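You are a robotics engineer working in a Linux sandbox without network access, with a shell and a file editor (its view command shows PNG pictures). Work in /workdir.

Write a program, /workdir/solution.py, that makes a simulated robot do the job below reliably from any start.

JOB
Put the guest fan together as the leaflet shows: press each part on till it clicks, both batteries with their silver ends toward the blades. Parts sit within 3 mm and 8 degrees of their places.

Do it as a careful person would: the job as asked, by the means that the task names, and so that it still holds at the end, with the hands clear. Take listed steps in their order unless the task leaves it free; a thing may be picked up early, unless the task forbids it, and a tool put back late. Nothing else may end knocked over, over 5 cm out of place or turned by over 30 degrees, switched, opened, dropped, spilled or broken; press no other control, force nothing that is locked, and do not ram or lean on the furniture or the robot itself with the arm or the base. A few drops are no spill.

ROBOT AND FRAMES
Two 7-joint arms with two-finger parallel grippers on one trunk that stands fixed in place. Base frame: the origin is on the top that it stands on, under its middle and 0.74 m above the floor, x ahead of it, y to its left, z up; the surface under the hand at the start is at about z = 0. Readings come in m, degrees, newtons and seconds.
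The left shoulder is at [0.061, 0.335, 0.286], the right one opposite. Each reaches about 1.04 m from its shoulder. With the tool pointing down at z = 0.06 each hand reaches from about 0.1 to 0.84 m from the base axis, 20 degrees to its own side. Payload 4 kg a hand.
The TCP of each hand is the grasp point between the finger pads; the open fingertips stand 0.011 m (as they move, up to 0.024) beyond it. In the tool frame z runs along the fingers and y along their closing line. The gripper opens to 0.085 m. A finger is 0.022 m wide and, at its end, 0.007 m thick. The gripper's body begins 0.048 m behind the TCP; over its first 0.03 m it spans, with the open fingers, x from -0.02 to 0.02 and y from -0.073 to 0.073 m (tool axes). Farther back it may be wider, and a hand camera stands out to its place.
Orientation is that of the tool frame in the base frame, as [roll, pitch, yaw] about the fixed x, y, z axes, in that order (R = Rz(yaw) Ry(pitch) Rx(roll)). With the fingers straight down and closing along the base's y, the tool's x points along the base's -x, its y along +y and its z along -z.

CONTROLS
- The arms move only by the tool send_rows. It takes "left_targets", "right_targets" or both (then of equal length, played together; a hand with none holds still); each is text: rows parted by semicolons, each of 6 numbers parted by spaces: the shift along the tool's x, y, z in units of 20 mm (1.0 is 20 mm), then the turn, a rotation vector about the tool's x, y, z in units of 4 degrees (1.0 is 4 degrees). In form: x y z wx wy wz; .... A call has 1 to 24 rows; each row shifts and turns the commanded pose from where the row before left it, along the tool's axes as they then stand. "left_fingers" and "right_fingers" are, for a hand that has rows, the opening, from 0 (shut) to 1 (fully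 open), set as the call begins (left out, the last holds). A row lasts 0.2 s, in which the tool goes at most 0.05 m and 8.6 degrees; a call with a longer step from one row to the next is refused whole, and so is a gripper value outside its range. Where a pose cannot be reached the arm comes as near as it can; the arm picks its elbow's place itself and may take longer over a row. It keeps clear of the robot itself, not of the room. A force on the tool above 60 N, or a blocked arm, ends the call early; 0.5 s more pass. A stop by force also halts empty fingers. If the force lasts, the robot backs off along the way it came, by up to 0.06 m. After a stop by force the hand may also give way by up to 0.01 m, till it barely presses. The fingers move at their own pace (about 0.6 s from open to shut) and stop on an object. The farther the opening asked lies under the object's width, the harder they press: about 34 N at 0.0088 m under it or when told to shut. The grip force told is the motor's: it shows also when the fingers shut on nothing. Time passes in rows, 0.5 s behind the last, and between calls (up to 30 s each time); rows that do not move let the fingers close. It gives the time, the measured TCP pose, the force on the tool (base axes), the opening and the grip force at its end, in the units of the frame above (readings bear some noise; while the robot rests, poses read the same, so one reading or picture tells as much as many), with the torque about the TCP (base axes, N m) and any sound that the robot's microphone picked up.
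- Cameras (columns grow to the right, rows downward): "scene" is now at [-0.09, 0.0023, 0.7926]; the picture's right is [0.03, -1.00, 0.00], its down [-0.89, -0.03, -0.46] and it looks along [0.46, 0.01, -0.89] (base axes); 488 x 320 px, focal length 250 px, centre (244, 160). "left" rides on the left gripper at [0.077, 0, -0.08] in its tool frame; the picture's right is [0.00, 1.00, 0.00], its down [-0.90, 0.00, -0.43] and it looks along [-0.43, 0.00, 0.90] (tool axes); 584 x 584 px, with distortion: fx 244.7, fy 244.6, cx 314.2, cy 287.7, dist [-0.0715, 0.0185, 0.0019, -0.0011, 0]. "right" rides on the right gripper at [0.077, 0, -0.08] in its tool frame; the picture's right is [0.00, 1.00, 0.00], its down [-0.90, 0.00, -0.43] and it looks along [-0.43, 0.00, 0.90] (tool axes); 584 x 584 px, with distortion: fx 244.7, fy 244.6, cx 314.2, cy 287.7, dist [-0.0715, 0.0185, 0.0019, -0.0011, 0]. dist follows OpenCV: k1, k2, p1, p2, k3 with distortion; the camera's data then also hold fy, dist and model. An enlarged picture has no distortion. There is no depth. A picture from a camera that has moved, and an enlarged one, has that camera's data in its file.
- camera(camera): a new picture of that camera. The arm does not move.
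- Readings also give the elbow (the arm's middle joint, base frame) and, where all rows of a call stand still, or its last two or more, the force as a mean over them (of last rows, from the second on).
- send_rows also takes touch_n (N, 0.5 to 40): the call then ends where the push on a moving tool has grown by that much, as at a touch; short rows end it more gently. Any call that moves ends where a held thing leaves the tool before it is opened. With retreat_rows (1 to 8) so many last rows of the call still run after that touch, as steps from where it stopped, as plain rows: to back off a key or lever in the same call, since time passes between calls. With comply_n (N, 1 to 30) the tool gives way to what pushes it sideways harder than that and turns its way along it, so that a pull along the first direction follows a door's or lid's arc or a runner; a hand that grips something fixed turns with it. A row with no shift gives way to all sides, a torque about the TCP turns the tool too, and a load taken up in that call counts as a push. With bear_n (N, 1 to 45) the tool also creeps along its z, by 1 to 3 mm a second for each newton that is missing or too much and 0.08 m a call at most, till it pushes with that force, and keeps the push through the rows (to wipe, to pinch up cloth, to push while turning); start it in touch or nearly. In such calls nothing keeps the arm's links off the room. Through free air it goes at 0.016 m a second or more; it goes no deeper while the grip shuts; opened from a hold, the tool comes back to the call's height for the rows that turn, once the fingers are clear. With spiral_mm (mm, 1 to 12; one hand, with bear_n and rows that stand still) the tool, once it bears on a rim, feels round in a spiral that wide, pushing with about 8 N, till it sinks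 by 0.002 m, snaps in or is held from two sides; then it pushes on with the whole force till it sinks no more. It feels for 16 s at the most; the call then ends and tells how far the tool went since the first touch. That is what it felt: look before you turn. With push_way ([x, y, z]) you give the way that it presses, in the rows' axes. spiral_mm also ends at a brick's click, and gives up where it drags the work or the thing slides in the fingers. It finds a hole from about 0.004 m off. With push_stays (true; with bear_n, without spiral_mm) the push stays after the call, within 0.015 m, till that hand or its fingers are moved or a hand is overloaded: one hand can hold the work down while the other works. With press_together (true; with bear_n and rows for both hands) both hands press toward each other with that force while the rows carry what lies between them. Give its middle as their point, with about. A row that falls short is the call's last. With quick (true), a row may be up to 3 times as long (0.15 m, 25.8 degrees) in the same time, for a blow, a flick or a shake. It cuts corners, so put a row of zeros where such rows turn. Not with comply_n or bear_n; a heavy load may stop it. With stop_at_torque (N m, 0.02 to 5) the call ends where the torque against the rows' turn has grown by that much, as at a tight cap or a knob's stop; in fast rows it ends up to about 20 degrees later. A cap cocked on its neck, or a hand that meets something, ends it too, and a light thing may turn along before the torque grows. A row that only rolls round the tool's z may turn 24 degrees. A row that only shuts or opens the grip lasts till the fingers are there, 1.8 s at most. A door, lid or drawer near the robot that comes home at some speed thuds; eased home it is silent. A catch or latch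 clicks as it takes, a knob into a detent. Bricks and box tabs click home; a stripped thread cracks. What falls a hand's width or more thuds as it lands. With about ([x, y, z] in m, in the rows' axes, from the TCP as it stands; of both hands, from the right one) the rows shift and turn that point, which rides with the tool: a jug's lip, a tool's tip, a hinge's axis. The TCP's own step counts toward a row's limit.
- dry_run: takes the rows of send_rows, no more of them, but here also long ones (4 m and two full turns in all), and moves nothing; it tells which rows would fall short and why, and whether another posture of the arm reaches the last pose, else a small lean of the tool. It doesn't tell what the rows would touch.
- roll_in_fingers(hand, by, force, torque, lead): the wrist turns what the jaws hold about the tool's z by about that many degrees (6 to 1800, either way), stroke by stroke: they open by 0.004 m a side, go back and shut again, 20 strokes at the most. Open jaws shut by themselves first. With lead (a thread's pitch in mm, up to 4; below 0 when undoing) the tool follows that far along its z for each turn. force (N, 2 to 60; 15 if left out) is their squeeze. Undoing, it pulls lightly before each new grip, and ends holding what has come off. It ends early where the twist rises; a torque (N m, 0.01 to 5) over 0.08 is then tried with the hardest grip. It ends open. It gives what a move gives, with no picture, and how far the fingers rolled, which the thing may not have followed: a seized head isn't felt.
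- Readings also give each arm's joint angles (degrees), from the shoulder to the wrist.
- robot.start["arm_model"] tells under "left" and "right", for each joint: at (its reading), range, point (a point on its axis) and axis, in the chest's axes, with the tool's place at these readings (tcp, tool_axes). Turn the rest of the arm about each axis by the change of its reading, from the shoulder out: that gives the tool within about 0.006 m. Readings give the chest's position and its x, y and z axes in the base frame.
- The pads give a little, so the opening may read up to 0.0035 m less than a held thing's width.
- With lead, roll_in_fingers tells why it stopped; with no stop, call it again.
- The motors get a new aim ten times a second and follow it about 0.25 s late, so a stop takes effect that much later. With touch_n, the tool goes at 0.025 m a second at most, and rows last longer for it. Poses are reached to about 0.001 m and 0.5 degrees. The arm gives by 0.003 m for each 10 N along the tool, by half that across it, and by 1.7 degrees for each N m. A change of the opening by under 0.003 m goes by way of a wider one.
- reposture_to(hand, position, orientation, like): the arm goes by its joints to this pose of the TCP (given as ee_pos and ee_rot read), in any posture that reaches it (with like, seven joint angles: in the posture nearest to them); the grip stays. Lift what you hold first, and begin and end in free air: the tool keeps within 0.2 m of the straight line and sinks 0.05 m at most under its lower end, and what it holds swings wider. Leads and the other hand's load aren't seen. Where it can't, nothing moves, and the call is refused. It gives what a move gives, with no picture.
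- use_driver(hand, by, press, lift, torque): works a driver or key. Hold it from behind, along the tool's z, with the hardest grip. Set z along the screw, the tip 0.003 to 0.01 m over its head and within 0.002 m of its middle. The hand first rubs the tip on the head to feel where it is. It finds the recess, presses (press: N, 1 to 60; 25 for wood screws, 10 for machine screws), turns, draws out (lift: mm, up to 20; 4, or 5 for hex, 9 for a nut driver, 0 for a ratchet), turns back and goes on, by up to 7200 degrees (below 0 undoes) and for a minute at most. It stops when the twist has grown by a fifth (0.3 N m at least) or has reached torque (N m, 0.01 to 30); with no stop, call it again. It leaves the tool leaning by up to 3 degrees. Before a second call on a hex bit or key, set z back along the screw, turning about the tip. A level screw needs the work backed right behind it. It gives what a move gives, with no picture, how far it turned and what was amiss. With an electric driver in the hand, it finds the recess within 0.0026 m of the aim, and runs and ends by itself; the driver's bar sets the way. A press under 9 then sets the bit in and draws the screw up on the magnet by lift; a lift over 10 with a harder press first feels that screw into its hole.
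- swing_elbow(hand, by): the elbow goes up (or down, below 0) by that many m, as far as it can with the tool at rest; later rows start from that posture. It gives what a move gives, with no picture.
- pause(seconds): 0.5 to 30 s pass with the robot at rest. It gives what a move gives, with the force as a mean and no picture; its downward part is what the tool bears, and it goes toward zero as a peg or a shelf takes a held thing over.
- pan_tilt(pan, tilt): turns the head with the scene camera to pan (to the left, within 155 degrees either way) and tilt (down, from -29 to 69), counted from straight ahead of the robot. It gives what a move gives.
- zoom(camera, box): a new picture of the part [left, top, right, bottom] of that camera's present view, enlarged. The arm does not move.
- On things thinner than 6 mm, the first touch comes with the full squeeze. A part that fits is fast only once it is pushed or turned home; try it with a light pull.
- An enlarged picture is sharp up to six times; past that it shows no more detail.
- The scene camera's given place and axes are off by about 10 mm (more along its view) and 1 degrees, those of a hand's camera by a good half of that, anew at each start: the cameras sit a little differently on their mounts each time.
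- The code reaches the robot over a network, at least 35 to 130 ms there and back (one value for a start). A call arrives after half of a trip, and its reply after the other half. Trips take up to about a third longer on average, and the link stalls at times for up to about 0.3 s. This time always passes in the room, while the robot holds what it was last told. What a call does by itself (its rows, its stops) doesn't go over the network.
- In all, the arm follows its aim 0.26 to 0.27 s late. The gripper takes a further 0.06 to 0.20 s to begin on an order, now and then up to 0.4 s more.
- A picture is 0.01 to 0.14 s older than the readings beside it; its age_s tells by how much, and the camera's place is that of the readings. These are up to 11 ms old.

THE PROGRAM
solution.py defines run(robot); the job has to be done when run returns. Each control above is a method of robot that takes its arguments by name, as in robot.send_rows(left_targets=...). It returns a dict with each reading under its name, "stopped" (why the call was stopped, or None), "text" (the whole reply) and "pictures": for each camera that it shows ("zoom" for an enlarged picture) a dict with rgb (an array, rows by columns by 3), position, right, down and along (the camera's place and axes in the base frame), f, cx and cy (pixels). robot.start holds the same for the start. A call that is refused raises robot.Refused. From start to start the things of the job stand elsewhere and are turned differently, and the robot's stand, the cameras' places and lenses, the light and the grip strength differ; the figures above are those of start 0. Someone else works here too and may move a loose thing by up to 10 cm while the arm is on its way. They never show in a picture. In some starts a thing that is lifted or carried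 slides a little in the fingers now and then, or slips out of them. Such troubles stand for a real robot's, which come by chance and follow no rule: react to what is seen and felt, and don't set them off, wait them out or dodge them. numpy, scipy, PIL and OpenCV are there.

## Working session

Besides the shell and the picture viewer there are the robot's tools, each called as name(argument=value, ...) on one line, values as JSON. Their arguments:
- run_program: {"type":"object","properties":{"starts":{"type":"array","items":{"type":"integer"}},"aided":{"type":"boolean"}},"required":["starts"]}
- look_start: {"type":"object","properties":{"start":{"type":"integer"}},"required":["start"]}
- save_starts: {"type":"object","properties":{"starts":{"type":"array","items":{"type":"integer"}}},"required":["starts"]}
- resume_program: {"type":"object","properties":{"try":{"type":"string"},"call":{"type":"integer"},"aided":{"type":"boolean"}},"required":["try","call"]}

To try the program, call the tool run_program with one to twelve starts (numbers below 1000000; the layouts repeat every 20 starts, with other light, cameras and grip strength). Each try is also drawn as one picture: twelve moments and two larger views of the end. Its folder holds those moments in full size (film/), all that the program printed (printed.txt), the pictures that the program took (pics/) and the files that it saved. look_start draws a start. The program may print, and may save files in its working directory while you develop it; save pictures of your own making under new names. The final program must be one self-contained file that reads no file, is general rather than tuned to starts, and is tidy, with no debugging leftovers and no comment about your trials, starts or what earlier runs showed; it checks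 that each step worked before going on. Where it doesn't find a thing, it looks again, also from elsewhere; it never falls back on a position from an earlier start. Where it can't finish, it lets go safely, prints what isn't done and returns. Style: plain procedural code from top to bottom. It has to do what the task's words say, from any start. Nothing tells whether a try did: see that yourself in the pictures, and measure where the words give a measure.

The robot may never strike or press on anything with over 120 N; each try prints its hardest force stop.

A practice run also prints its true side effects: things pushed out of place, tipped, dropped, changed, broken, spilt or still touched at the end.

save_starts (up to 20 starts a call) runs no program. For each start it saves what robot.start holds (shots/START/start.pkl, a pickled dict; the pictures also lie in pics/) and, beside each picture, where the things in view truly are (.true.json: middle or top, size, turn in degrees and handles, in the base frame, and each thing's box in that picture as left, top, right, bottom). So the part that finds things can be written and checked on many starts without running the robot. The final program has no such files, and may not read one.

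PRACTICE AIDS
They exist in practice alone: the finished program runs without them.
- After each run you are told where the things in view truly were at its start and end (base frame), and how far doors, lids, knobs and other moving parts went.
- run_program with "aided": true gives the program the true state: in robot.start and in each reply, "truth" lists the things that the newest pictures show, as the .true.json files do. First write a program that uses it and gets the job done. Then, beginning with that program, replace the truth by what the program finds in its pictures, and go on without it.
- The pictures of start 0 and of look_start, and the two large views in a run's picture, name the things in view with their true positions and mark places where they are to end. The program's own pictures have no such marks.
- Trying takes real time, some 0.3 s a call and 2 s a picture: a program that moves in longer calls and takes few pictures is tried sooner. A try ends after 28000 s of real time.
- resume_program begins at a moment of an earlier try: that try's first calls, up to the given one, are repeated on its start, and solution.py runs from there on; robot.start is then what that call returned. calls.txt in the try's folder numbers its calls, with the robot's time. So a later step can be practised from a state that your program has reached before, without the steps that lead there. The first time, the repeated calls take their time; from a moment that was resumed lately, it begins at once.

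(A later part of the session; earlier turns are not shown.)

```bash
cd /workdir; cat src/p2.py src/p3c.py src/p3d.py
```

```text
# ---------------------------------------------------------------- pictures

def project(picture, points):
    """Pixels of points in the base frame."""
    d = points - picture["position"]
    depth = np.maximum(d @ picture["along"], 1e-3)
    x, y = d @ picture["right"] / depth, d @ picture["down"] / depth
    if "dist" in picture:
        k1, k2, p1, p2, k3 = picture["dist"]
        r2 = np.minimum(x * x + y * y, 4.0)
        g = 1 + k1 * r2 + k2 * r2 ** 2 + k3 * r2 ** 3
        x, y = x * g + 2 * p1 * x * y + p2 * (r2 + 2 * x * x), y * g + p1 * (r2 + 2 * y * y) + 2 * p2 * x * y
    return np.stack([picture["cx"] + picture["f"] * x, picture["cy"] + picture.get("fy", picture["f"]) * y], -1)


def camera_axes(picture):
    return np.c_[picture["right"], picture["down"], picture["along"]]


def with_pose(picture, position, axes):
    return dict(picture, position=position, right=axes[:, 0], down=axes[:, 1], along=axes[:, 2])


def corrected(picture, mount):
    """The picture with its camera shifted and turned by the error of its mount."""
    axes = camera_axes(picture)
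    return with_pose(picture, picture["position"] + axes @ mount[:3], axes @ Rotation.from_rotvec(mount[3:6]).as_matrix())


def enlarge(camera, view, points):
    """An enlarged picture of that camera that holds these points."""
    height, width = view["rgb"].shape[:2]
    pixels = project(view, points)
    low, high = pixels.min(0), pixels.max(0)
    half = np.clip((high - low) / 2, 8, [width / 2, height / 2])
    middle = np.clip((low + high) / 2, half, [width, height] - half)
    box = [int(round(v)) for v in np.r_[middle - half, middle + half]]
    return call("zoom", camera=camera, box=box)["pictures"]["zoom"]


def ray_to_plane(picture, pixel, height):
    """The point at this height that a pixel of an enlarged picture shows."""
    ray = camera_axes(picture) @ [(pixel[0] - picture["cx"]) / picture["f"], (pixel[1] - picture["cy"]) / picture["f"], 1]
    return picture["position"] + ray * (height - picture["position"][2]) / ray[2]


def camera_in_tool(hand):
    start = state["robot"].start
    view = start["pictures"][hand]
    return chain(inverse(measured(hand, start)), (view["position"], camera_axes(view)))


def on_hand(hand, picture):
    """A picture of the hand's camera with its true place, the tool's pose, and the fingers that stand in the way."""
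    tool = chain((picture["position"], camera_axes(picture)), inverse(camera_in_tool(hand)))
    return dict(corrected(picture, state["mounts"].get(hand, np.zeros(6))), tool=tool,
                in_front=[(tool, finger_planes(reading(hand, "gripper_width")))])


def hand_view(hand, tool):
    """The hand's camera as it stands with the tool at this pose, without taking a picture."""
    return on_hand(hand, with_pose(state["robot"].start["pictures"][hand], *chain(tool, camera_in_tool(hand))))


def close_up(hand, points, margin):
    """An enlarged picture by the hand's camera of these points and of a margin round them."""
    around = np.concatenate([points + margin * towards(angle) for angle in range(0, 360, 45)])
    return on_hand(hand, enlarge(hand, hand_view(hand, measured(hand)), around))


# ---------------------------------------------------------------- measuring from close by

def look(hand, kind, pose, margin):
    picture = close_up(hand, placed(pose, SHAPES[kind]["points"][::7]), margin)
    log("part", picture, kind=kind, guess=pose, hand=hand, margin=margin)
    return picture


def on_rim(kind, pose):
    """Whether a part at this pose reaches over the rim of a tray."""
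    foot = placed(pose, FOOTPRINTS[kind])
    beyond = [(abs(placed(inverse(tray), foot)[:, :2]) - TRAY_HALF).max(1) for tray in trays()]
    return any(distances.min() < -0.008 and distances.max() > 0.003 for distances in beyond)


def lies_well(kind, pose):
    """Whether a part at this pose stands upright on the bare table or on a tray's floor."""
    return tilt_of(pose) < 6 and abs(pose[0][2] - floor_at(pose[0])) < 0.006 and not on_rim(kind, pose) \
        and np.linalg.norm((pose[0] - state["body"][0])[:2]) > 0.052


def level_guesses(picture, guess):
    """The poses on the table or on a tray's floor that look from this camera as the guess does."""
    floors = {floor_at(guess[0] + 0.02 * towards(angle)) for angle in range(0, 360, 45)} if len(trays()) == 2 else (0.0, TRAY_FLOOR)
    return [(ray_to_plane(picture, project(picture, guess[0]), height), turn("z", heading(guess[1][:, 0]))) for height in floors]


def measure_part(kind, guess, picture):
    """The pose of a loose part that stands near the guess."""
    swing = {"rotor": 5, "battery": 8, "cover": 4}.get(kind, 0)
    fits = [locate([picture], SHAPES[kind], start, 0.028, swing, [0.002, 0.002, 0.0003, 0, 0, swing / 2]) for start in level_guesses(picture, guess)]
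    (agreement,), pose = max(fits, key=lambda fit: fit[0][0] - 10 * abs(fit[1][0][2] - guess[0][2]))
    log_fit(kind, [agreement], pose)
    if agreement < 0.45:
        state["mistaken"].append((kind, guess[0]))
        raise Trouble("the %s is not where it was" % kind)
    if kind == "battery" and silver_end_first(picture, pose)[1][:, 0] @ pose[1][:, 0] < 0:
        raise Trouble("the battery lies the other way round")
    return pose


def confirm_part(kind, guess, pictures):
    """A loose part's exact pose from these pictures, the last of them taken from just over it."""
    if len(pictures) > 1:
        freedom = [0.002, 0.002, 0.0003, 0, 0, kind in ("rotor", "battery", "cover")]
        fits = [refine(pictures, SHAPES[kind], start, freedom) for start in level_guesses(pictures[0], guess)]
    else:
        fits = [refine(pictures, SHAPES[kind], guess, [0.001, 0.001, 0.0003, 0, 0, 0], (guess[0], np.eye(3)))]
    pose, agreement = max(fits, key=lambda fit: sum(fit[1]) - 20 * abs(fit[0][0][2] - guess[0][2]))
    log_fit(kind, agreement, pose)
    if agreement[-1] < 0.28:
        raise Trouble("the %s is no longer where it was" % kind)
    return pose


def held_model_pose(tool):
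    """Where the held part's shape lies with the tool at this pose."""
    return spun(chain(tool, state["held"]["in_hand"]), -state["held"]["spin"])


def past_held(picture):
    """The picture with the held part among the things that stand in the way."""
    if state["held"]:
        picture["in_front"].append((held_model_pose(picture["tool"]), SHAPES[state["held"]["kind"]]["planes"]))
    return picture


def viewpoint(hand, tool):
    """A pose near this one, and turned like it, from which the hand's camera sees much of the fan."""
    model, points, choices = fan_shape(state["step"]), obstacles(), []
    seat = np.array([STEPS[state["step"]][1], 0, 0])
    camera_side = heading(tool[1][:, 0])
    for distance, side in [(0.0, 0)] + [(distance, side) for distance in (0.045, 0.085, 0.125) for side in range(0, 360, 30)]:
        pose = (tool[0] + distance * towards(camera_side + side), tool[1])
        seen = contour(past_held(hand_view(hand, pose)), model, state["body"])[0]
        cost = strain(hand, pose) + 8 * distance
        if state["held"]:
            legs = [between(state["aim"][hand], pose, 12), between(pose, tool, 8)]
            cost += 6 * exposure(legs[0], points) + 12 * exposure(legs[1], points) + 4 * (tallest_under(pose, points) > 0)
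        choices.append((np.exp(-np.linalg.norm(seen - seat, axis=1) / 0.15).sum(), cost, pose))
    most = max(choice[0] for choice in choices) + 1
    return min(choices, key=lambda choice: choice[1] - 15 * choice[0] / most)[2]


def measure_body(hand, tool):
    """Look at the fan from near this pose of the hand and find just where it lies."""
    travel(hand, viewpoint(hand, tool), rest=2)
    model = fan_shape(state["step"])
    picture = past_held(close_up(hand, placed(state["body"], model["points"][::20]), 0.02))
    log("body", picture, hand=hand)
    agreement, pose = locate([picture], model, state["body"], 0.03, 5, [0.002, 0.002, 0, 0, 0, 1])
    log_fit("body", agreement, pose)
    if agreement[0] < 0.33:
        state["mistaken"].append(("body", state["body"][0]))
        raise Trouble("the fan is not where it was")
    state["body"] = pose


def check_held(hand):
    """Make sure that the part still sits in the fingers as it did, and measure just how."""
    held = state["held"]
    kind, model = held["kind"], SHAPES[held["kind"]]
    if not holding(hand):
        raise Trouble("the %s is no longer held" % kind)
    picture = close_up(hand, placed(held_model_pose(measured(hand)), model["points"][::7]), 0.01)
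    tool = picture["tool"]
    expected, pads = spun(chain(tool, held["as_gripped"]), -held["spin"]), (placed(tool, [0, 0, 0.018]), tool[1])
    log("held", picture, kind=kind, guess=expected, hand=hand)
    freedom = [0.002, 0.001, 0.0005, 0.5, 2, 1.5 * (kind == "rotor")]
    starts = [expected] + [search(picture, model, expected, reach)[1] for reach in (0.002, 0.012)]
    fits = [refine([picture], model, start, freedom, pads) for start in starts]
    pose, (agreement,) = max(fits, key=lambda fit: fit[1][0] - 10 * np.linalg.norm(fit[0][0] - expected[0]))
    log_held(kind, agreement, pose, expected, tool)
    in_hand = chain(inverse(tool), spun(pose, held["spin"]))
    first = held.setdefault("first_seen", in_hand)
    askew = not -0.004 < reading(hand, "gripper_width") - held["grip"]["width"] < 0.003
    crept = np.linalg.norm(in_hand[0] - first[0]) > (0.0035 if kind == "cover" else 0.0015)
    if askew or crept or agreement < 0.3 or np.linalg.norm(pose[0] - expected[0]) > 0.004:
        held["in_hand"] = raised(held["as_gripped"], 0.006 * (first is not in_hand))
        raise Trouble("the %s has slid in the fingers" % kind)
    held["in_hand"] = in_hand


# ---------------------------------------------------------------- surveying the table

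def patch_from_above(camera, view, xs, ys):
    """A part of the table seen from above, joined from an enlarged picture for each cell of this grid."""
    cells = [block(x0 - 0.015, x1 + 0.015, y0 - 0.015, y1 + 0.015, 0, 0.01) for x0, x1 in zip(xs, xs[1:]) for y0, y1 in zip(ys, ys[1:])]
    tiles = [enlarge(camera, view, cell) for cell in cells]
    if camera in HANDS:
        tiles = [on_hand(camera, tile) for tile in tiles]
    picture = from_above(tiles, (xs[0] - 0.02, xs[-1] + 0.02), (ys[0] - 0.02, ys[-1] + 0.02))
    log("top", picture)
    return picture


def pose_over(point, distance):
    """The hand and its easiest pose for having this point before its camera."""
    choices = []
    for hand in HANDS:
        for spin in range(-90, 91, 30):
            for lean in (0, 12, 25):
                R = tool_axes(heading(point - SHOULDER[hand]) + 180 + spin, lean)
                camera = chain((np.zeros(3), R), camera_in_tool(hand))
                pose = (point - camera[0] - distance * camera[1][:, 2], R)
                choices.append((strain(hand, pose) + abs(spin) / 60 + (25 - lean) / 25 + np.linalg.norm(point - SHOULDER[hand]), hand, pose))
    return min(choices, key=lambda choice: choice[0])[1:]


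def survey():
    """Find all that lies on the table with the scene camera, and correct that by a hand's look at the fan."""
    for hand in HANDS:
        park(hand)
    call("pan_tilt", pan=0, tilt=62)
    view = call("camera", camera="scene")["pictures"]["scene"]
    find_all(patch_from_above("scene", view, np.linspace(0.04, 0.65, 4), np.linspace(-0.62, 0.62, 5)))
    from_afar = state["body"]
    if len(state["mounts"]) == len(HANDS):
        measure_body(*pose_over(placed(from_afar, [0.07, 0, 0]), 0.24))
    for hand in HANDS:
        if hand not in state["mounts"]:
            calibrate(hand)
    error = chain(state["body"], inverse(from_afar))
    for thing in state["things"]:
        thing["pose"] = chain(error, thing["pose"])
    state["hints"] = {kind: [placed(error, place) for place in places] for kind, places in state["hints"].items()}
    if state["leaflet"] is not None:
        state["leaflet"] = chain(error, state["leaflet"])
    log_survey()


def look_over(kind, middle):
    """The places in a patch of the table at which a hand's camera sees something like this part."""
    hand, pose = pose_over(middle, 0.33)
    travel(hand, pose, opening=FULL_OPENING, rest=2)
    xs, ys = (middle[axis] + np.array([-0.19, 0, 0.19]) for axis in (0, 1))
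    picture = patch_from_above(hand, hand_view(hand, measured(hand)), xs, ys)
    masks = colour_masks(picture)
    if state["leaflet"] is not None:
        paint_out(picture, masks["free"], placed(state["leaflet"], LEAFLET_CORNERS * [0.6, 1, 0.6]), 8)
    known = len(state["things"])
    find_loose(picture, masks, [kind])
    return [middle_of(kind, thing["pose"]) for thing in state["things"][known:]]


def examine(kind, place):
    """Look at a place from three sides. Returns the part of this kind that lies there, however it lies, or None."""
    point = np.r_[place[:2], 0.025]
    options = {hand: [pose_facing(hand, point, 0.2, *way) for way in ((-60, 0), (0, -10), (60, 0))] for hand in HANDS}
    hand = min(HANDS, key=lambda hand: sum(min(cost, 15) for cost, _ in options[hand]) + state["parked"][hand])
    poses, views = [pose for cost, pose in options[hand] if cost < 15], []
    if len(poses) < 2:
        return None
    for pose in poses:
        travel(hand, pose, opening=FULL_OPENING, rest=2)
        views.append(close_up(hand, point[None], 0.055 + sum(PARTS[kind]["plan"])))
        log("fall", views[-1], kind=kind, point=point, hand=hand, things=list(state["things"]))
    agreement, pose = fallen_pose(views, kind, point, 0.05)
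    log_fit("fallen " + kind, [agreement], pose)
    if agreement < (0.47 if lies_well(kind, pose) else 0.52):
        return None
    if lies_well(kind, pose):
        pose = (np.r_[pose[0][:2], floor_at(pose[0])], turn("z", heading(pose[1][:, 0])))
    same = [thing for thing in state["things"] if thing["kind"] == kind]
    if same and (not missing(kind) or min(apart(thing["pose"], pose) for thing in same) < 0.03):
        nearest = min(same, key=lambda thing: apart(thing["pose"], pose))
        state["things"] = [thing for thing in state["things"] if thing is not nearest]
    state["things"].append(dict(kind=kind, pose=pose))
    return state["things"][-1]


def search_for(kind):
    """Look closely wherever a part of this kind may be, first near where it was last. Returns it, or None."""
    last = state["last_place"]
    seen = [middle_of(kind, thing["pose"]) for thing in state["things"] if thing["kind"] == kind]
    ranked = [(np.linalg.norm(place - last) - 0.1 - 0.3 * (not missing(kind)), place) for place in seen] + [(0.0, last)]
    ranked += [(0.1 * np.linalg.norm(place - last) - 0.08, place) for place in state["hints"]["new"]]
    on_fan = placed(state["body"], [[along, 0, 0.02] for along in (0, 0.09, 0.16)])
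    ranked += [(0.5 * np.linalg.norm(place - last), place) for place in on_fan if missing(kind)]
    ranked += [(0.1 + np.linalg.norm(place - last), place) for place in state["hints"].get(kind, [])]
    places, done = [place for _, place in sorted(ranked, key=lambda entry: entry[0])], []
    patches = [np.array([x, y, 0.0]) for x in (0.2, 0.43) for y in (-0.36, 0.0, 0.36)]
    patches.sort(key=lambda patch: np.linalg.norm(patch - last))
    while places or patches and missing(kind):
        if not places:
            places = look_over(kind, patches.pop(0))
            continue
        place = places.pop(0)
        if all(np.linalg.norm((place - other)[:2]) > 0.03 for other in done):
            done.append(place)
            thing = examine(kind, place)
            if thing:
                return thing
    return None
```

```bash
cd /workdir; ./mk.sh; cat src/dev.py src/dev2.py; ls runs 2>/dev/null | tail -3; ls -d */ | head -30
```

```text
import pickle
LOG = []
def note(*a):
    print("  %.0f" % state["reading"]["t"], *a)
def log(tag, picture, **more):
    rec = {k: v for k, v in picture.items() if k not in ("rgb", "cache")}
    rec.update(png=cv2.imencode(".png", picture["rgb"][:, :, ::-1])[1], tag=tag, t=state["reading"]["t"], step=state["step"],
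               truth=state.get("truth"), body=state["body"], **more)
    if state["held"]: rec["held"] = dict(state["held"])
    with open("log%03d_%s.pkl" % (len(LOG), tag), "wb") as f: pickle.dump(rec, f)
    LOG.append(tag)
_call = call
def call(control, **arguments):
    reply = _call(control, **arguments)
    if "truth" in reply and control in ("camera", "zoom"): state["truth"] = reply["truth"]
    if "left_elbow" in reply:
        for h in HANDS:
            e = reply[h + "_elbow"]
            if (e[2] < 0.3 or abs(e[1]) > 0.5) and not state.get("warned" + h) == state["step"]:
                state["warned" + h] = state["step"]; note("ELBOW", h, e, round(wrist_twist(h, measured(h))))
    for l in reply["text"].splitlines():
        if "reach" in l and control != "swing_elbow": note("TEXT", control, l[:420], [(measured(h)[0] * 1e3).round().tolist() for h in HANDS])
        if l.startswith("heard") and l.strip() != "heard: snap": note(l, reply["text"].count("heard"))
    return reply


NAMES = {"fan motor": "motor", "five-blade rotor": "rotor", "rotor cap": "rotor cap", "fan guard": "guard", "blue battery": "battery",
         "battery cover": "cover", "switch cap": "switch cap", "fan body": "body"}
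DIARY = open("diary.txt", "w")
def diary(*a):
    print("%.0f" % state["reading"]["t"], state["step"], *a, file=DIARY, flush=True)
def truth_near(kind, p):
    out = []
    for t in state.get("truth") or []:
        if NAMES.get(t["name"]) != kind: continue
        u = towards(t["yaw"]); q = np.r_[t["centre"][:2], t["foot_top_z"][0]] - {"body": 0.0725, "rotor": 0.003}.get(kind, 0) * u
        out.append((np.linalg.norm(q - p), q, t))
    return min(out, key=lambda o: o[0])[1:] if out else (None, None)
def versus(kind, pose, axes=np.eye(3)):
    q, t = truth_near(kind, pose[0])
    return "" if t is None else "T%s yaw%.0f tilt%d" % ((axes.T @ (q - pose[0]) * 1e3).round(1), wrap(t["yaw"] - heading(pose[1][:, 0])), t["tilt"])
def log_found(kind, fits):
    diary("found", kind, [(round(a, 2), (q[0][:2] * 1e3).round().astype(int).tolist()) for a, q in sorted(fits, key=lambda f: -f[0])[:4]])
def log_fit(kind, agreement, pose):
    diary("fit", kind, np.round(agreement, 2), (pose[0] * 1e3).round(1), "yaw%.1f tilt%.1f" % (heading(pose[1][:, 0]), tilt_of(pose)), versus(kind, pose, pose[1] if kind == "body" else np.eye(3)))
def log_held(kind, agreement, pose, expected, tool):
    d = lambda q: np.r_[tool[1].T @ (q[0] - expected[0]) * 1e3, np.degrees(Rotation.from_matrix(tool[1].T @ q[1] @ expected[1].T @ tool[1]).as_rotvec())[1]].round(1)
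    diary("held", kind, "%.2f" % agreement, d(pose), versus(kind, expected, tool[1]), "w%.1f" % (reading(state["held"]["hand"], "gripper_width") * 1e3))
def log_survey():
    diary("survey", (state["body"][0] * 1e3).round(), [(t["kind"], (t["pose"][0] * 1e3).round().astype(int).tolist()) for t in state["things"]])
_note, _print, _press = note, print, press
def note(*a):
    diary(*a)
def print(*a, **k):
    if "file" not in k: diary(*a); a = ("%.0f/%d" % (state["reading"]["t"], state["step"]),) + a
    _print(*a, **k)
TRACE = []
def trace(hand, h):
    f = state["body"][1].T @ reading(hand, "wrist_force")
    TRACE.append("%.1f:%.0f,%.0f,%.0f%s" % (h * 1e3, *f, "*" * clicked()))
def press(hand, force, above_seat):
    TRACE.clear(); r = _press(hand, force, above_seat); diary("pressed", r, hand, " ".join(TRACE)); return r
np.set_printoptions(suppress=True)
_settle = settle
def settle(hand, pose, **k):
    try:
        return _settle(hand, pose, **k)
    except Trouble:
        diary("unsettled", hand, "off", ((pose[0] - measured(hand)[0]) * 1e3).round(1), "rot", np.degrees(Rotation.from_matrix(pose[1] @ measured(hand)[1].T).as_rotvec()).round(1),
              "F", reading(hand, "wrist_force"), "q", reading(hand, "joint angles"), "post %.0f" % (post_gap(pose) * 1e3), "z", pose[1][:, 2].round(2), "x", pose[1][:, 0].round(2))
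        raise
053_start155
053_start158
053_start160
pics/
runs/
shots/
src/
src_v1/
src_v2/
src_v3/
src_v4/
src_v5/
start0/
```

```bash
cd /workdir; cat src/p3.py
```

```text
# ---------------------------------------------------------------- shapes

def circle(radius, height, count=48):
    angles = np.arange(count) * 2 * np.pi / count
    return np.c_[radius * np.cos(angles), radius * np.sin(angles), np.full(count, float(height))]


def lathe(*profile, count=48):
    """The corners of a round solid with this outline of (radius, height)."""
    return np.concatenate([circle(radius, height, count) for radius, height in profile])


def slab(x0, x1, half_width, height, radius):
    """The corners of a level rectangle that is rounded by radius."""
    centres = [(x1 - radius, half_width - radius), (x0 + radius, half_width - radius),
               (x0 + radius, radius - half_width), (x1 - radius, radius - half_width)]
    return np.array([[x, y, height] + radius * towards(90 * i + angle)
                     for i, (x, y) in enumerate(centres) for angle in (0, 22.5, 45, 67.5, 90)])


def along_edges(starts, ends, spacing):
    """Points along these edges, their directions and the number of each one's edge."""
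    lengths = np.linalg.norm(ends - starts, axis=1)
    counts = np.maximum(1, np.round(lengths / spacing)).astype(int)
    edge = np.repeat(np.arange(len(starts)), counts)
    share = (np.arange(len(edge)) - np.repeat(np.cumsum(counts) - counts, counts) + 0.5) / counts[edge]
    return starts[edge] + share[:, None] * (ends - starts)[edge], ((ends - starts) / lengths[:, None])[edge], edge


def outline(*loops):
    """Points in m along closed lines given in mm."""
    return np.concatenate([along_edges(corners, np.roll(corners, -1, axis=0), 2.0)[0] for corners in loops]) / 1000


def shape(solids, lines=(), spacing=1.0):
    """The edges of convex solids and of closed lines drawn on them, all given in mm."""
    rows, planes = [], []
    for corners in solids:
        hull = ConvexHull(corners)
        planes.append(np.unique(hull.equations.round(6), axis=0) * [1, 1, 1, 0.001])
        face, side = np.nonzero(hull.neighbors > np.arange(len(hull.neighbors))[:, None])
        one, other = hull.equations[face, :3], hull.equations[hull.neighbors[face, side], :3]
        bend = (one * other).sum(1)
        bent = bend < 0.99999
        points, ways, edge = along_edges(corners[hull.simplices[face, (side + 1) % 3]][bent],
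                                         corners[hull.simplices[face, (side + 2) % 3]][bent], spacing)
        rows.append(np.c_[points / 1000, ways, one[bent][edge], other[bent][edge], bend[bent][edge] < 0.88])
    for corners in lines:
        points, ways, _ = along_edges(corners, np.roll(corners, -1, axis=0), spacing)
        facing = -1 if corners[0, 2] < 0 else 1
        rows.append(np.c_[points / 1000, ways, np.tile([0, 0, facing, 0, 0, facing, 1], (len(points), 1))])
    rows = np.concatenate(rows)
    return dict(points=rows[:, :3], ways=rows[:, 3:6], faces=rows[:, 6:12].reshape(-1, 2, 3), sharp=rows[:, 12] > 0, planes=planes)


def joined(*pieces):
    """One shape from pairs of a shape and the place of its foot."""
    whole = {key: np.concatenate([piece[key] for piece, _ in pieces]) for key in ("ways", "faces", "sharp")}
    whole["points"] = np.concatenate([piece["points"] + foot for piece, foot in pieces])
    whole["planes"] = [np.c_[planes[:, :3], planes[:, 3] - planes[:, :3] @ foot] for piece, foot in pieces for planes in piece["planes"]]
    return whole


def rounded(radius, low, high, fillet):
    """The outline of a cylinder with rounded edges."""
    corner = [(radius - fillet + fillet * np.sin(a), fillet - fillet * np.cos(a)) for a in np.radians([0, 22.5, 45, 67.5, 90])]
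    return [(r, low + h) for r, h in corner] + [(r, high - h) for r, h in corner]


def block(x0, x1, y0, y1, z0, z1):
    return np.array([[x, y, z] for x in (x0, x1) for y in (y0, y1) for z in (z0, z1)], float)


def bar(x, half_length, half_width, height):
    return np.array([[x + a * half_length, b * half_width, height] for a, b in ((-1, -1), (1, -1), (1, 1), (-1, 1))], float)


def lying(corners):
    """A round solid of a battery's thickness, laid along x."""
    return corners[:, [2, 1, 0]] + [0, 0, 7]


def blade(angle):
    half = [(11, 5.8), (31.4, 11.6), (35.5, 11.5), (40.3, 8), (43.3, 3.5), (44, 0.1)]
    corners = [(x, side * y, 5 + 0.255 * side * y - depth) for x, y in half for side in (1, -1) for depth in (0, 1.2)]
    return np.array(corners) @ turn("z", angle).T


def handle():
    layers = [(3, 0), (0.9, 0.9), (0, 3), (0, 9), (0.23, 10.15), (0.88, 11.12), (1.85, 11.77), (3, 12)]
    return np.concatenate([slab(45, 196.9 - inset, 14.7 - inset, height, 4 - inset) for inset, height in layers])


def cross_mark(middle):
    arm = np.array([[3.55, -1.2, 0], [3.55, 1.2, 0], [1.2, 1.2, 0]])
    return np.concatenate([arm @ turn("z", angle).T for angle in (0, 90, 180, 270)]) + middle * 1000


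COVER_SOLIDS = [block(-61.7, 61.7, -14.3, 14.3, 12.3, 17.1)] + [block(-61.85, 61.85, 11.5 * side, 14.45 * side, 0, 16.95) for side in (1, -1)]
SOCKET = [circle(4.3, -0.01, 24), circle(3.3, -0.01, 24)]
BAY_SOLIDS = [lathe((2.75, 12), (2.75, 17.5), (1.8, 18.7), count=16) + [64, 0, 0]] \
    + [block(x - 2.6, x + 2.6, -5, 5, 12, 23.5) for x in (77.55, 134.55, 191.55)] \
    + [block(x - 2.9, x + 2.9, 7.4 * side, 10.3 * side, 12, 19.7) for x in (88.9, 123.2, 145.9, 180.2) for side in (1, -1)]
SHAPES = {
    "motor": shape([lathe(*rounded(11.95, 0, 17.9, 1.1)), lathe((1.95, 17.9), (1.95, 28.3), (1, 30))], [circle(11, 18.1)], 0.8),
    "rotor": shape([lathe((12, 0), (12, 16.1), (11.35, 16.9)), lathe((2.9, 16.9), (2.9, 21), (1.6, 22))]
                   + [blade(angle) for angle in range(0, 360, 72)], spacing=1.5),
    "rotor cap": shape([lathe((10.5, 0), (10.5, 9.05), (8.5, 11.1))], SOCKET),
    "guard": shape([lathe((56, 0), (56, 13), (53.1, 16.1)), lathe((17.5, 16.1), (17.5, 31.4), (16.8, 32.5))], [circle(49, 16.3)], 2.5),
    "battery": shape([lying(lathe((6.6, -23.7), (7, -23.3), (7, -10.2))), lying(lathe((7, -10.2), (7, 24.7), (6.5, 25.2))),
                      lying(lathe((2.55, -25.2), (2.55, -23.7), count=16))]),
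    "cover": shape(COVER_SOLIDS, [bar(x, 0.8, 9, 17.7) for x in range(-12, 13, 4)], 1.2),
    "switch cap": shape([lathe((7, 0), (7, 10.1), (4.7, 12.1))], SOCKET, 0.7),
    "body": shape([lathe((52.05, 0), (52.05, 24.5), (51, 26.1)), handle()] + BAY_SOLIDS,
                  [circle(49, 26.3)] + [cross_mark(middle) for middle in CROSSES] + [bar(x, 3, 0.95, 12.3) for x in (123.8, 180.8)], 1.6),
}
COVER_FROM_AFAR = shape(COVER_SOLIDS, spacing=2.0)
TRAY_SHAPE = shape([], [slab(-140, 140, 120, 10, 12), slab(-132, 132, 112, 8, 8)], 5.0)
LEAFLET_CORNERS = np.array([[np.tan(np.radians(LEAFLET_LEAN)) * z, y, z] for y, z in
                            ((-LEAFLET_HALF_WIDTH, 0), (LEAFLET_HALF_WIDTH, 0), (LEAFLET_HALF_WIDTH, LEAFLET_TOP), (-LEAFLET_HALF_WIDTH, LEAFLET_TOP))])
LEAFLET_SHAPE = shape([], [LEAFLET_CORNERS * 1000], 5.0)
# Points along the upper edges of each thing, for keeping the fingers and what they hold off it.
FOOTPRINTS = {
    "motor": outline(circle(12, 18), circle(2, 30, 4)),
    "rotor": outline(circle(44, 8), circle(28, 8), circle(12, 17), circle(3, 22, 4)),
    "rotor cap": outline(circle(10.5, 11)),
    "guard": outline(circle(56, 14), circle(51, 16), circle(34, 16), circle(17.5, 32.5)),
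    "battery": outline(slab(-25, 25, 7, 10, 1), bar(0, 25, 2, 14)),
    "cover": outline(slab(-62, 62, 14.5, 18, 1), bar(0, 55, 5, 18)),
    "switch cap": outline(circle(7, 12)),
    "body": np.r_[outline(circle(52, 26), circle(49, 26), circle(31, 1), circle(13, 1), slab(52, 197, 14.5, 12, 1)),
                  np.concatenate([solid[solid[:, 2] > 12] for solid in BAY_SOLIDS]) / 1000],
    "tray": outline(slab(-140, 140, 120, 12, 1), slab(-135, 135, 115, 12, 1)),
}


def fan_shape(step):
    """The body with the parts on it that change its outline, as it is before this step."""
    fitted = [(SHAPES[kind], np.array([along, 0, height])) for kind, along, height in STEPS[3:step]]
    return joined((SHAPES["body"], np.zeros(3)), *fitted)


def finger_planes(opening):
    """The convex solids of the two fingers and of the gripper's body, in the tool frame, with a little to spare."""
    tip, inner = 1000 * fingertip(opening) + 0.6, 500 * opening - 0.3
    pad = [(12, inner, tip), (12, inner + 9, tip), (13, inner, tip - 40), (13, inner + 20, tip - 40), (12, inner + 17, tip - 8)]
    link = [(15, inner + 2, tip - 36), (15, inner + 30, tip - 30), (21, 10, -60), (21, 75, -60)]
    solids = [[(s * x, side * y, z) for x, y, z in piece for s in (1, -1)] for piece in (pad, link) for side in (1, -1)]
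    solids.append([(x, y, z) for x in (-38, 38) for y in (-45, 45) for z in (-47, -120)])
    return [ConvexHull(np.array(solid) / 1000).equations for solid in solids]


def behind(eye, points, solids):
    """Which points are hidden from the eye by these convex solids."""
    hidden = np.zeros(len(points), bool)
    for planes in solids:
        at_eye, at_point = planes[:, :3] @ eye + planes[:, 3] + 1e-4, points @ planes[:, :3].T + planes[:, 3] + 1e-4
        crossing = at_eye / np.where(abs(at_eye - at_point) < 1e-12, 1e-12, at_eye - at_point)
        enter = np.where(at_point < at_eye, crossing, 0).max(1)
        leave = np.where(at_point < at_eye, 1, np.where(at_eye > 0, -1, crossing)).min(1)
        hidden |= np.maximum(enter, 0) < np.minimum(leave, 1)
    return hidden


def contour(picture, model, pose):
    """The points of a shape at which the picture should show an edge, their pixels and the normals there."""
    eye = placed(inverse(pose), picture["position"])
    facing = (model["faces"] * (eye - model["points"])[:, None]).sum(2) > 0
    shown = np.flatnonzero((facing[:, 0] != facing[:, 1]) | facing[:, 0] & model["sharp"])
    shown = shown[~behind(eye, model["points"][shown], model["planes"])]
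    for frame, solids in picture.get("in_front", []):
        shown = shown[~behind(placed(inverse(frame), picture["position"]), placed(chain(inverse(frame), pose), model["points"][shown]), solids)]
    points = model["points"][shown]
    pixels = project(picture, placed(pose, points))
    ways = project(picture, placed(pose, points + 1e-4 * model["ways"][shown])) - pixels
    normals = ways[:, ::-1] * [1, -1] / np.maximum(np.linalg.norm(ways, axis=1), 1e-9)[:, None]
    inside = (pixels > 3).all(1) & (pixels < np.array(picture["rgb"].shape[1::-1]) - 4).all(1)
    return points[inside], pixels[inside], normals[inside]


# ---------------------------------------------------------------- fitting shapes to pictures

def pixels_per_metre(picture, point):
    return picture["f"] / ((point - picture["position"]) @ picture["along"])


def resampled(picture, point, size):
    """The picture with pixels of at least this size at that point, and with the tensor of its colour gradients."""
    factor = min(1.0, round(1 / (size * pixels_per_metre(picture, point)), 1)) or 0.1
    cache = picture.setdefault("cache", {})
    if factor not in cache:
        rgb = cv2.resize(picture["rgb"].astype(np.float32), None, fx=factor, fy=factor, interpolation=cv2.INTER_AREA)
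        shade = cv2.GaussianBlur(np.log(rgb + 12), (0, 0), 0.9)
        gx, gy = (cv2.Sobel(shade, cv2.CV_32F, *order, scale=1 / 8) for order in ((1, 0), (0, 1)))
        tensor = np.stack([(gx * gx - gy * gy).sum(2), 2 * (gx * gy).sum(2)], -1)
        grain = np.sqrt(np.percentile((gx * gx + gy * gy).sum(2)[rgb.max(2) > 0], 35))
        cache[factor] = dict(rgb=rgb, tensor=tensor, faint=2.5 * grain + 0.006, f=picture["f"] * factor, fy=picture["f"] * factor,
                             cx=(picture["cx"] + 0.5) * factor - 0.5, cy=(picture["cy"] + 0.5) * factor - 0.5)
    return dict(picture, **cache[factor])


def edge_strength(picture, tensor, normals):
    """From 0 to 1: how clear an edge with these normals is where the gradients' tensor has these values."""
    nx, ny = normals[..., 0], normals[..., 1]
    across = np.sqrt(np.maximum(tensor[..., 0] * (nx * nx - ny * ny) + tensor[..., 1] * 2 * nx * ny, 0))
    return across / (across + picture["faint"])


def edge_maps(picture, tensor):
    """How clear an edge is at each pixel, for each of twelve directions."""
    return [edge_strength(picture, tensor, towards(angle).astype(np.float32)) for angle in range(0, 180, 15)]


def shift_scores(maps, pixels, normals, radius):
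    """For each shift within radius, how well these points lie on edges. The maps have a border of that radius."""
    total = np.zeros((2 * radius + 1, 2 * radius + 1), np.float32)
    bins = np.round(np.degrees(np.arctan2(normals[:, 1], normals[:, 0])) / 15).astype(int) % 12
    for (column, row), k in zip(np.round(pixels).astype(int).tolist(), bins.tolist()):
        total += maps[k][row:row + 2 * radius + 1, column:column + 2 * radius + 1]
    return total / max(len(pixels), 20)


def search(picture, model, pose, reach, turns=(0,), size=0.0005):
    """How well a shape at best lies on edges, within reach on the table and with one of these turns, and its pose there."""
    middle = placed(pose, model["points"].mean(0))
    picture = resampled(picture, middle, size)
    trials = [(middle + turn("z", angle) @ (pose[0] - middle), turn("z", angle) @ pose[1]) for angle in turns]
    trials = [(trial,) + contour(picture, model, trial)[1:] for trial in trials]
    everywhere = np.round(np.concatenate([pixels for _, pixels, _ in trials])).astype(int)
    if not len(everywhere):
        return 0.0, pose
    radius = int(np.ceil(reach * pixels_per_metre(picture, middle)))
    low, high = everywhere.min(0), everywhere.max(0) + 2 * radius + 1
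    maps = edge_maps(picture, np.pad(picture["tensor"], ((radius, radius), (radius, radius), (0, 0)))[low[1]:high[1], low[0]:high[0]])
    best = (0.0, pose)
    for trial, pixels, normals in trials:
        _, score, _, shift = cv2.minMaxLoc(shift_scores(maps, np.round(pixels) - low, normals, radius))
        if score > best[0]:
            moved = ray_to_plane(picture, project(picture, middle) + shift - radius, middle[2])
            best = (score, (trial[0] + moved - middle, trial[1]))
    return best


def nearest_edges(picture, pixels, normals, window):
    """For each pixel the offset along its normal to the best edge near by, and how clear that edge is."""
    offsets = np.arange(-window - 0.5, window + 0.75, 0.5)
    samples = (pixels[:, None] + normals[:, None] * offsets[None, :, None]).astype(np.float32)
    tensor = cv2.remap(picture["tensor"], samples[..., 0], samples[..., 1], cv2.INTER_CUBIC)
    strength = edge_strength(picture, tensor, normals[:, None])
    left, here, right = strength[:, :-2], strength[:, 1:-1], strength[:, 2:]
    peaks = here * ((here >= left) & (here > right))
    best = (peaks * (1 - 0.4 * (offsets[1:-1] / window) ** 2)).argmax(1)
    left, here, right, peaks = (a[np.arange(len(best)), best] for a in (left, here, right, peaks))
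    return offsets[1:-1][best] + np.clip(0.25 * (right - left) / np.maximum(2 * here - left - right, 1e-6), -0.25, 0.25), peaks


def displaced(pose, change, frame=None):
    """The pose shifted and turned (in radians) along and about the axes of a frame, or else its own."""
    frame = pose if frame is None else frame
    return chain(chain(frame, (change[:3], Rotation.from_rotvec(change[3:]).as_matrix())), chain(inverse(frame), pose))


def refine(pictures, model, pose, freedom, frame=None, size=0.00018):
    """Draw a shape onto the edges of these pictures. Returns its pose and, for each picture, how well it agrees.

    freedom: how far the pose may be off along and about the axes of the frame, in m and degrees.
    """
    spread = np.array(freedom, float) * [1, 1, 1, np.pi / 180, np.pi / 180, np.pi / 180]
    change = np.zeros(6)
    for coarseness, window in ((2, 4), (2, 2.5), (1, 4), (1, 2.5), (1, 2)):
        now, rows, misses, weights, agreement = displaced(pose, change, frame), [], [], [], []
        for picture in pictures:
            picture = resampled(picture, pose[0], size * coarseness)
            points, pixels, normals = contour(picture, model, now)
            if len(points) < 12:
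                agreement.append(0.0)
                continue
            offsets, clarity = nearest_edges(picture, pixels, normals, window)
            nudged = [project(picture, placed(displaced(pose, change + 1e-5 * axis, frame), points)) for axis in np.eye(6)]
            rows.append(np.stack([((other - pixels) * normals).sum(1) / 1e-5 for other in nudged], 1) * spread)
            misses.append(offsets)
            weights.append(clarity ** 2)
            agreement.append(float(np.mean(np.clip(2.5 * clarity - 0.6, 0, 1) * np.exp(-(offsets / 1.5) ** 2))))
        if not rows:
            break
        rows, misses, weights = np.concatenate(rows), np.concatenate(misses), np.concatenate(weights)
        so_far, step = change / np.maximum(spread, 1e-12), np.zeros(6)
        for _ in range(6):
            weighted = rows.T * 0.15 * weights / (1 + ((misses - rows @ step) / (0.35 * window)) ** 2) ** 2
            step = np.linalg.solve(weighted @ rows + np.eye(6), weighted @ misses - so_far)
        change = change + step * spread
    return displaced(pose, change, frame), agreement


def locate(pictures, model, guess, reach, swing, freedom):
    """Find a shape within reach of a guess and within swing of its turn. Returns its agreements and its pose."""
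    extent = np.linalg.norm(model["points"] - model["points"].mean(0), axis=1).max()
    pose = guess
    for size in (0.001, 0.0004):
        step = 1.5 * np.degrees(size / extent)
        count = int(np.ceil(swing / step))
        pose = search(pictures[-1], model, pose, reach, np.arange(-count, count + 1) * step, size)[1]
        reach, swing = min(reach, 0.004), min(swing, step)
    pose, agreement = refine(pictures, model, pose, freedom)
    return agreement, pose
```

run_program(starts=[200,201,202,203], aided=true)

```text
start 200: the program ran to its end; ended at 596 s after 419 calls; force stops 0; side effects: none; picture: runs/054_start200/film.png
truly, at the start (base frame, m): fan body middle [0.274, 0.043, 0.013], turned -12.0 degrees; fan motor middle [0.2, 0.162, 0.015], turned -36.0 degrees; five-blade rotor middle [0.301, 0.343, 0.016], turned -105.0 degrees; rotor cap middle [0.451, 0.095, 0.006], turned 92.0 degrees; fan guard middle [0.436, 0.305, 0.021], turned -90.0 degrees; blue battery middle [0.361, -0.285, 0.012], turned -111.0 degrees; blue battery middle [0.466, -0.041, 0.007], turned -99.0 degrees; battery cover middle [0.31, -0.097, 0.009], turned -30.0 degrees; switch cap middle [0.46, -0.112, 0.006], turned 24.0 degrees; fan head tray middle [0.371, 0.295, 0.006], turned -90.0 degrees; guest fan leaflet middle [0.626, -0.011, 0.133], turned -91.0 degrees; fan handle tray middle [0.335, -0.306, 0.006], turned -92.0 degrees
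truly, at the end (base frame, m): fan body middle [0.273, 0.046, 0.013], turned -12.0 degrees; fan motor middle [0.202, 0.061, 0.019], turned -41.0 degrees; five-blade rotor middle [0.201, 0.058, 0.032], turned -95.0 degrees; rotor cap middle [0.202, 0.061, 0.044], turned 67.0 degrees; fan guard middle [0.202, 0.061, 0.037], turned -160.0 degrees; blue battery middle [0.305, 0.039, 0.02], turned -12.0 degrees; battery cover middle [0.333, 0.034, 0.021], turned -12.0 degrees; switch cap middle [0.264, 0.048, 0.018], turned 122.0 degrees
111/0 Trying again: the motor has slid in the fingers
596/8 The fan is put together.

start 201: the program ran to its end; ended at 625 s after 431 calls; force stops 0; side effects: none; picture: runs/054_start201/film.png
truly, at the start (base frame, m): fan body middle [0.326, 0.059, 0.013], turned -2.0 degrees; fan motor middle [0.209, -0.11, 0.015], turned -151.0 degrees; five-blade rotor middle [0.284, 0.239, 0.016], turned 116.0 degrees; rotor cap middle [0.254, -0.045, 0.006], turned 21.0 degrees; fan guard middle [0.396, 0.313, 0.021], turned -75.0 degrees; blue battery middle [0.314, -0.156, 0.007], turned -122.0 degrees; blue battery middle [0.341, -0.332, 0.012], turned -8.0 degrees; battery cover middle [0.427, -0.345, 0.014], turned 109.0 degrees; switch cap middle [0.198, -0.211, 0.006], turned 142.0 degrees; fan head tray middle [0.336, 0.286, 0.006], turned -75.0 degrees; guest fan leaflet middle [0.645, -0.131, 0.133], turned -87.0 degrees; fan handle tray middle [0.371, -0.325, 0.006], turned -90.0 degrees
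truly, at the end (base frame, m): fan body middle [0.321, 0.062, 0.013], turned -2.0 degrees; fan motor middle [0.249, 0.065, 0.019], turned 177.0 degrees; five-blade rotor middle [0.25, 0.068, 0.032], turned 71.0 degrees; rotor cap middle [0.249, 0.065, 0.044], turned 19.0 degrees; fan guard middle [0.249, 0.065, 0.037], turned -136.0 degrees; blue battery middle [0.355, 0.061, 0.019], turned -2.0 degrees; battery cover middle [0.383, 0.06, 0.021], turned 177.0 degrees; switch cap middle [0.313, 0.062, 0.018], turned -134.0 degrees
142/1 Trying again: the rotor is no longer where it was
625/8 The fan is put together.

start 202: the program ran to its end; ended at 580 s after 408 calls; force stops 0; side effects: none; picture: runs/054_start202/film.png
truly, at the start (base frame, m): fan body middle [0.246, -0.062, 0.013], turned -18.0 degrees; fan motor middle [0.196, 0.06, 0.015], turned 146.0 degrees; five-blade rotor middle [0.218, 0.322, 0.016], turned -105.0 degrees; rotor cap middle [0.455, 0.269, 0.006], turned 112.0 degrees; fan guard middle [0.342, 0.296, 0.021], turned -90.0 degrees; blue battery middle [0.217, -0.292, 0.012], turned -152.0 degrees; blue battery middle [0.213, -0.336, 0.012], turned 7.0 degrees; battery cover middle [0.368, -0.227, 0.014], turned 39.0 degrees; switch cap middle [0.307, -0.301, 0.011], turned 65.0 degrees; fan handle tray middle [0.312, -0.286, 0.006], turned -89.0 degrees; guest fan leaflet middle [0.602, -0.03, 0.133], turned -93.0 degrees; fan head tray middle [0.277, 0.286, 0.006], turned -90.0 degrees
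truly, at the end (base frame, m): fan body middle [0.239, -0.06, 0.013], turned -18.0 degrees; fan motor middle [0.17, -0.038, 0.019], turned 143.0 degrees; five-blade rotor middle [0.171, -0.04, 0.032], turned -72.0 degrees; rotor cap middle [0.17, -0.038, 0.044], turned -162.0 degrees; fan guard middle [0.17, -0.038, 0.037], turned -125.0 degrees; battery cover middle [0.298, -0.079, 0.021], turned 162.0 degrees; switch cap middle [0.231, -0.057, 0.018], turned 169.0 degrees
237/3 Trying again: the guard has slid in the fingers
580/8 The fan is put together.

start 203: the program ran to its end; ended at 622 s after 433 calls; force stops 0; side effects: none; picture: runs/054_start203/film.png
truly, at the start (base frame, m): fan body middle [0.401, -0.129, 0.013], turned -114.0 degrees; fan motor middle [0.17, 0.012, 0.015], turned 4.0 degrees; five-blade rotor middle [0.266, 0.195, 0.016], turned 100.0 degrees; rotor cap middle [0.275, -0.031, 0.006], turned 95.0 degrees; fan guard middle [0.397, 0.252, 0.021], turned -160.0 degrees; blue battery middle [0.315, -0.509, 0.012], turned -19.0 degrees; blue battery middle [0.151, -0.186, 0.007], turned 11.0 degrees; battery cover middle [0.199, -0.336, 0.009], turned -92.0 degrees; switch cap middle [0.271, -0.198, 0.006], turned -141.0 degrees; guest fan leaflet middle [0.654, -0.138, 0.133], turned -90.0 degrees; fan head tray middle [0.347, 0.195, 0.006], turned -80.0 degrees; fan handle tray middle [0.371, -0.425, 0.006], turned -90.0 degrees
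truly, at the end (base frame, m): fan body middle [0.403, -0.125, 0.013], turned -115.0 degrees; fan motor middle [0.433, -0.059, 0.019], turned -93.0 degrees; five-blade rotor middle [0.43, -0.058, 0.032], turned 153.0 degrees; rotor cap middle [0.433, -0.059, 0.044], turned 161.0 degrees; fan guard middle [0.433, -0.059, 0.037], turned -97.0 degrees; blue battery middle [0.389, -0.155, 0.02], turned -115.0 degrees; battery cover middle [0.377, -0.181, 0.021], turned -114.0 degrees; switch cap middle [0.407, -0.117, 0.018], turned -136.0 degrees
97/0 Trying again: the motor is no longer where it was
622/8 The fan is put together.
```

```bash
cd /workdir; for s in 200 201 202 203; do echo == $s; grep -E "pressed|heard|rotor set|poke" runs/054_start$s/diary.txt | cut -c1-420; done
```

```text
== 200
191 0 pressed True right 0.4:-0,-0,1 0.3:-0,0,2 -1.0:0,-1,2* -1.0:0,-1,2*
227 1 rotor set 4.1 [-0.2, -0.4, -0.2]
241 1 pressed True right 0.4:-0,-0,3* 0.4:-0,-0,3*
287 2 pressed True right 1.3:-0,-0,1 1.2:0,-1,3 1.2:-0,0,2 1.2:-1,-1,5 1.1:0,-1,6 1.0:0,-0,8 1.0:0,-1,8 0.3:-1,-1,8* 0.3:-1,-0,2*
340 3 pressed True left 1.0:-1,1,-0 0.5:0,-0,3 -0.4:-0,0,4* -0.4:-0,0,4*
387 4 pressed True left 4.9:0,-0,-0 5.2:0,-0,0 5.2:-0,-0,3 4.8:-1,1,4 4.7:0,-0,5 4.2:-0,1,5 4.0:1,2,6 2.1:-1,1,5 1.0:0,-0,6* 1.0:0,1,3*
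445 5 pressed True left 5.2:1,-1,1 5.2:1,-1,0 5.2:-1,1,2 4.8:0,-1,4 4.8:-1,-0,4 4.3:1,-0,4 3.9:-0,2,6 3.8:0,1,6 2.3:1,-0,4 1.8:0,-0,5 1.7:1,-0,4 0.3:2,0,5* 0.3:-0,-1,0*
497 6 pressed True left 7.5:-0,0,0 7.5:-1,-0,1 6.2:0,-1,-0 4.8:0,-1,-1 4.8:0,0,-0 3.9:0,1,-0 2.8:-0,-0,-1 2.7:-0,-0,-0 1.8:0,0,-0 1.1:1,-1,1 0.8:0,-1,3 0.7:-0,-0,2 0.1:0,1,6* 0.1:0,1,5*
535 7 poke 1.7 right [ 0.52 -0.   -0.86]
581 7 pressed True right 1.2:-0,-1,2 1.0:0,-1,5 1.0:0,0,5 0.9:0,-0,7 0.2:-1,-1,7 0.0:0,0,8 0.0:-0,-2,8 -0.1:0,0,11 -0.5:0,-2,13* -0.3:0,-1,5*
== 201
132 0 pressed True right 1.0:0,0,1 1.0:0,0,1 0.7:0,0,3 -0.2:0,0,3* -0.2:0,0,0*
225 1 rotor set 3.9 [0.2, -0.1, 0.1]
240 1 pressed True left 1.2:0,-1,2 0.5:-0,-0,2* 0.5:1,-0,2*
279 2 pressed True left 1.3:1,-0,1 1.4:0,-0,0 1.3:0,1,3 1.2:0,-0,5 1.1:-1,1,8 0.2:-1,-0,9* 0.2:-0,0,5*
323 3 pressed True left 0.6:-0,0,1 0.4:0,-0,2 -0.5:-2,0,5* -0.5:-2,0,5*
384 4 pressed True left 5.7:0,0,0 5.7:-0,-0,-0 5.7:1,-0,1 5.3:1,-0,4 5.2:0,-0,4 4.7:-0,0,6 3.6:0,-0,4 3.5:-1,-1,5 2.4:-0,-1,5 1.0:1,-0,5* 1.0:1,-0,5*
449 5 pressed True right 4.7:-0,1,-1 4.8:1,0,-0 4.5:0,2,2 4.5:-1,1,3 4.0:-2,-2,4 3.8:-0,-0,4 3.5:1,0,6 3.4:1,-0,6 1.3:-0,-1,5 0.3:0,-0,6* 0.3:-0,1,2*
488 6 pressed True right -0.0:1,-0,-1* -0.0:1,-0,-1*
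554 7 poke 2.2 right [ 0.52 -0.   -0.86]
609 7 pressed True right 1.3:-1,-1,1 1.1:-0,1,3 1.0:0,1,3 0.9:-0,0,4 0.8:-1,-0,7 0.8:-1,-0,5 0.2:-1,-1,8 0.2:-1,-0,7 -0.1:-2,-1,10 -0.1:-2,-1,10 -0.1:0,-1,10 -0.3:-0,1,12* 0.1:-1,-1,5*
== 202
124 0 pressed True right 0.6:-0,1,1 0.4:0,-1,2 0.4:-0,0,3 -0.5:0,-1,3* -0.5:0,-1,3*
156 1 rotor set 4.3 [0.4, 0.1, 0.7]
169 1 pressed True right 0.6:-1,1,-1* 0.6:-1,1,-1*
213 2 pressed True right 1.4:-1,-0,0 1.2:-1,0,1 1.1:-1,0,2 1.0:0,-1,5 1.2:0,-1,5 1.1:2,-1,8 0.2:1,-1,8* 0.2:0,0,0*
316 3 pressed True left 2.4:0,0,-0* 2.4:0,0,-0*
377 4 pressed True left 5.2:-1,-0,0 5.0:0,1,2 4.9:-0,-0,3 4.9:-0,0,3 4.8:-1,1,3 4.6:-1,-0,4 4.6:-0,-1,4 3.8:-1,-0,5 3.6:-0,-1,6 2.1:1,-1,5 2.1:1,0,5 0.5:-0,-1,5* 0.5:-1,0,3*
426 5 pressed True left 4.7:-0,0,0 4.9:1,1,2 4.6:0,0,4 4.4:-1,1,5 3.9:-1,0,6 3.9:0,1,4 3.6:1,-0,5 1.4:1,-0,5* 1.3:1,-1,3*
462 6 pressed True left 2.9:1,1,1* 2.9:1,1,1*
505 7 poke 3.5 right [ 0.52 -0.22 -0.83]
565 7 pressed True right 2.1:-0,0,1 2.0:0,1,3 1.7:1,0,5 1.6:-2,0,5 1.5:-1,2,5 1.4:-1,0,7 1.1:-1,2,10 0.6:-1,1,9 0.5:1,1,12 0.5:1,1,13 0.5:2,1,13 0.3:1,1,15 0.1:1,-1,17 0.1:1,0,20* 0.6:0,0,6*
== 203
174 0 pressed True left 0.7:0,0,1 0.7:0,-0,0 0.5:0,0,3 0.5:-1,0,3 -0.4:-1,0,4* -0.4:-1,-0,6*
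228 1 rotor set 6.0 [-0.1, 0.1, -0.2]
244 1 pressed True right 0.8:0,-0,-0* 0.8:0,-0,-0*
286 2 pressed True right 1.7:0,0,0 1.7:1,-0,1 1.6:0,-0,2 1.5:1,-1,4 1.5:0,1,5 1.5:1,-0,6 1.4:1,-0,9 0.4:2,-0,8* 0.5:1,0,5*
320 3 pressed True right 0.1:-1,-1,-1* 0.1:-1,-1,-1*
395 4 pressed True left 5.0:-0,1,0 5.0:-0,-2,3 4.8:1,0,4 4.5:1,-1,5 4.5:-0,-0,5 4.4:0,-0,5 2.7:1,0,5 1.7:-1,-1,5 1.2:-0,-0,5* 1.2:-0,1,3*
457 5 pressed True right 5.0:0,0,-0 5.1:0,0,1 4.6:1,-1,4 4.3:-0,-1,5 4.1:-0,-1,6 3.1:-1,-1,4 1.5:0,0,5* 1.5:0,0,5*
528 6 pressed True left 1.9:-0,-1,-0 1.7:-1,1,1 0.7:0,0,2 0.7:-1,-0,2 -0.3:1,1,3* -0.3:-1,1,1*
574 7 poke 0.9 left [ 0.52 -0.   -0.86]
608 7 pressed True left 1.3:-0,-0,1 1.1:1,-0,4 1.0:-1,1,6 1.0:1,0,6 0.7:1,0,6 0.6:-1,-1,7 0.4:-0,-1,9 0.4:-0,-0,8 -0.1:0,-0,10* 0.0:1,1,4*
```

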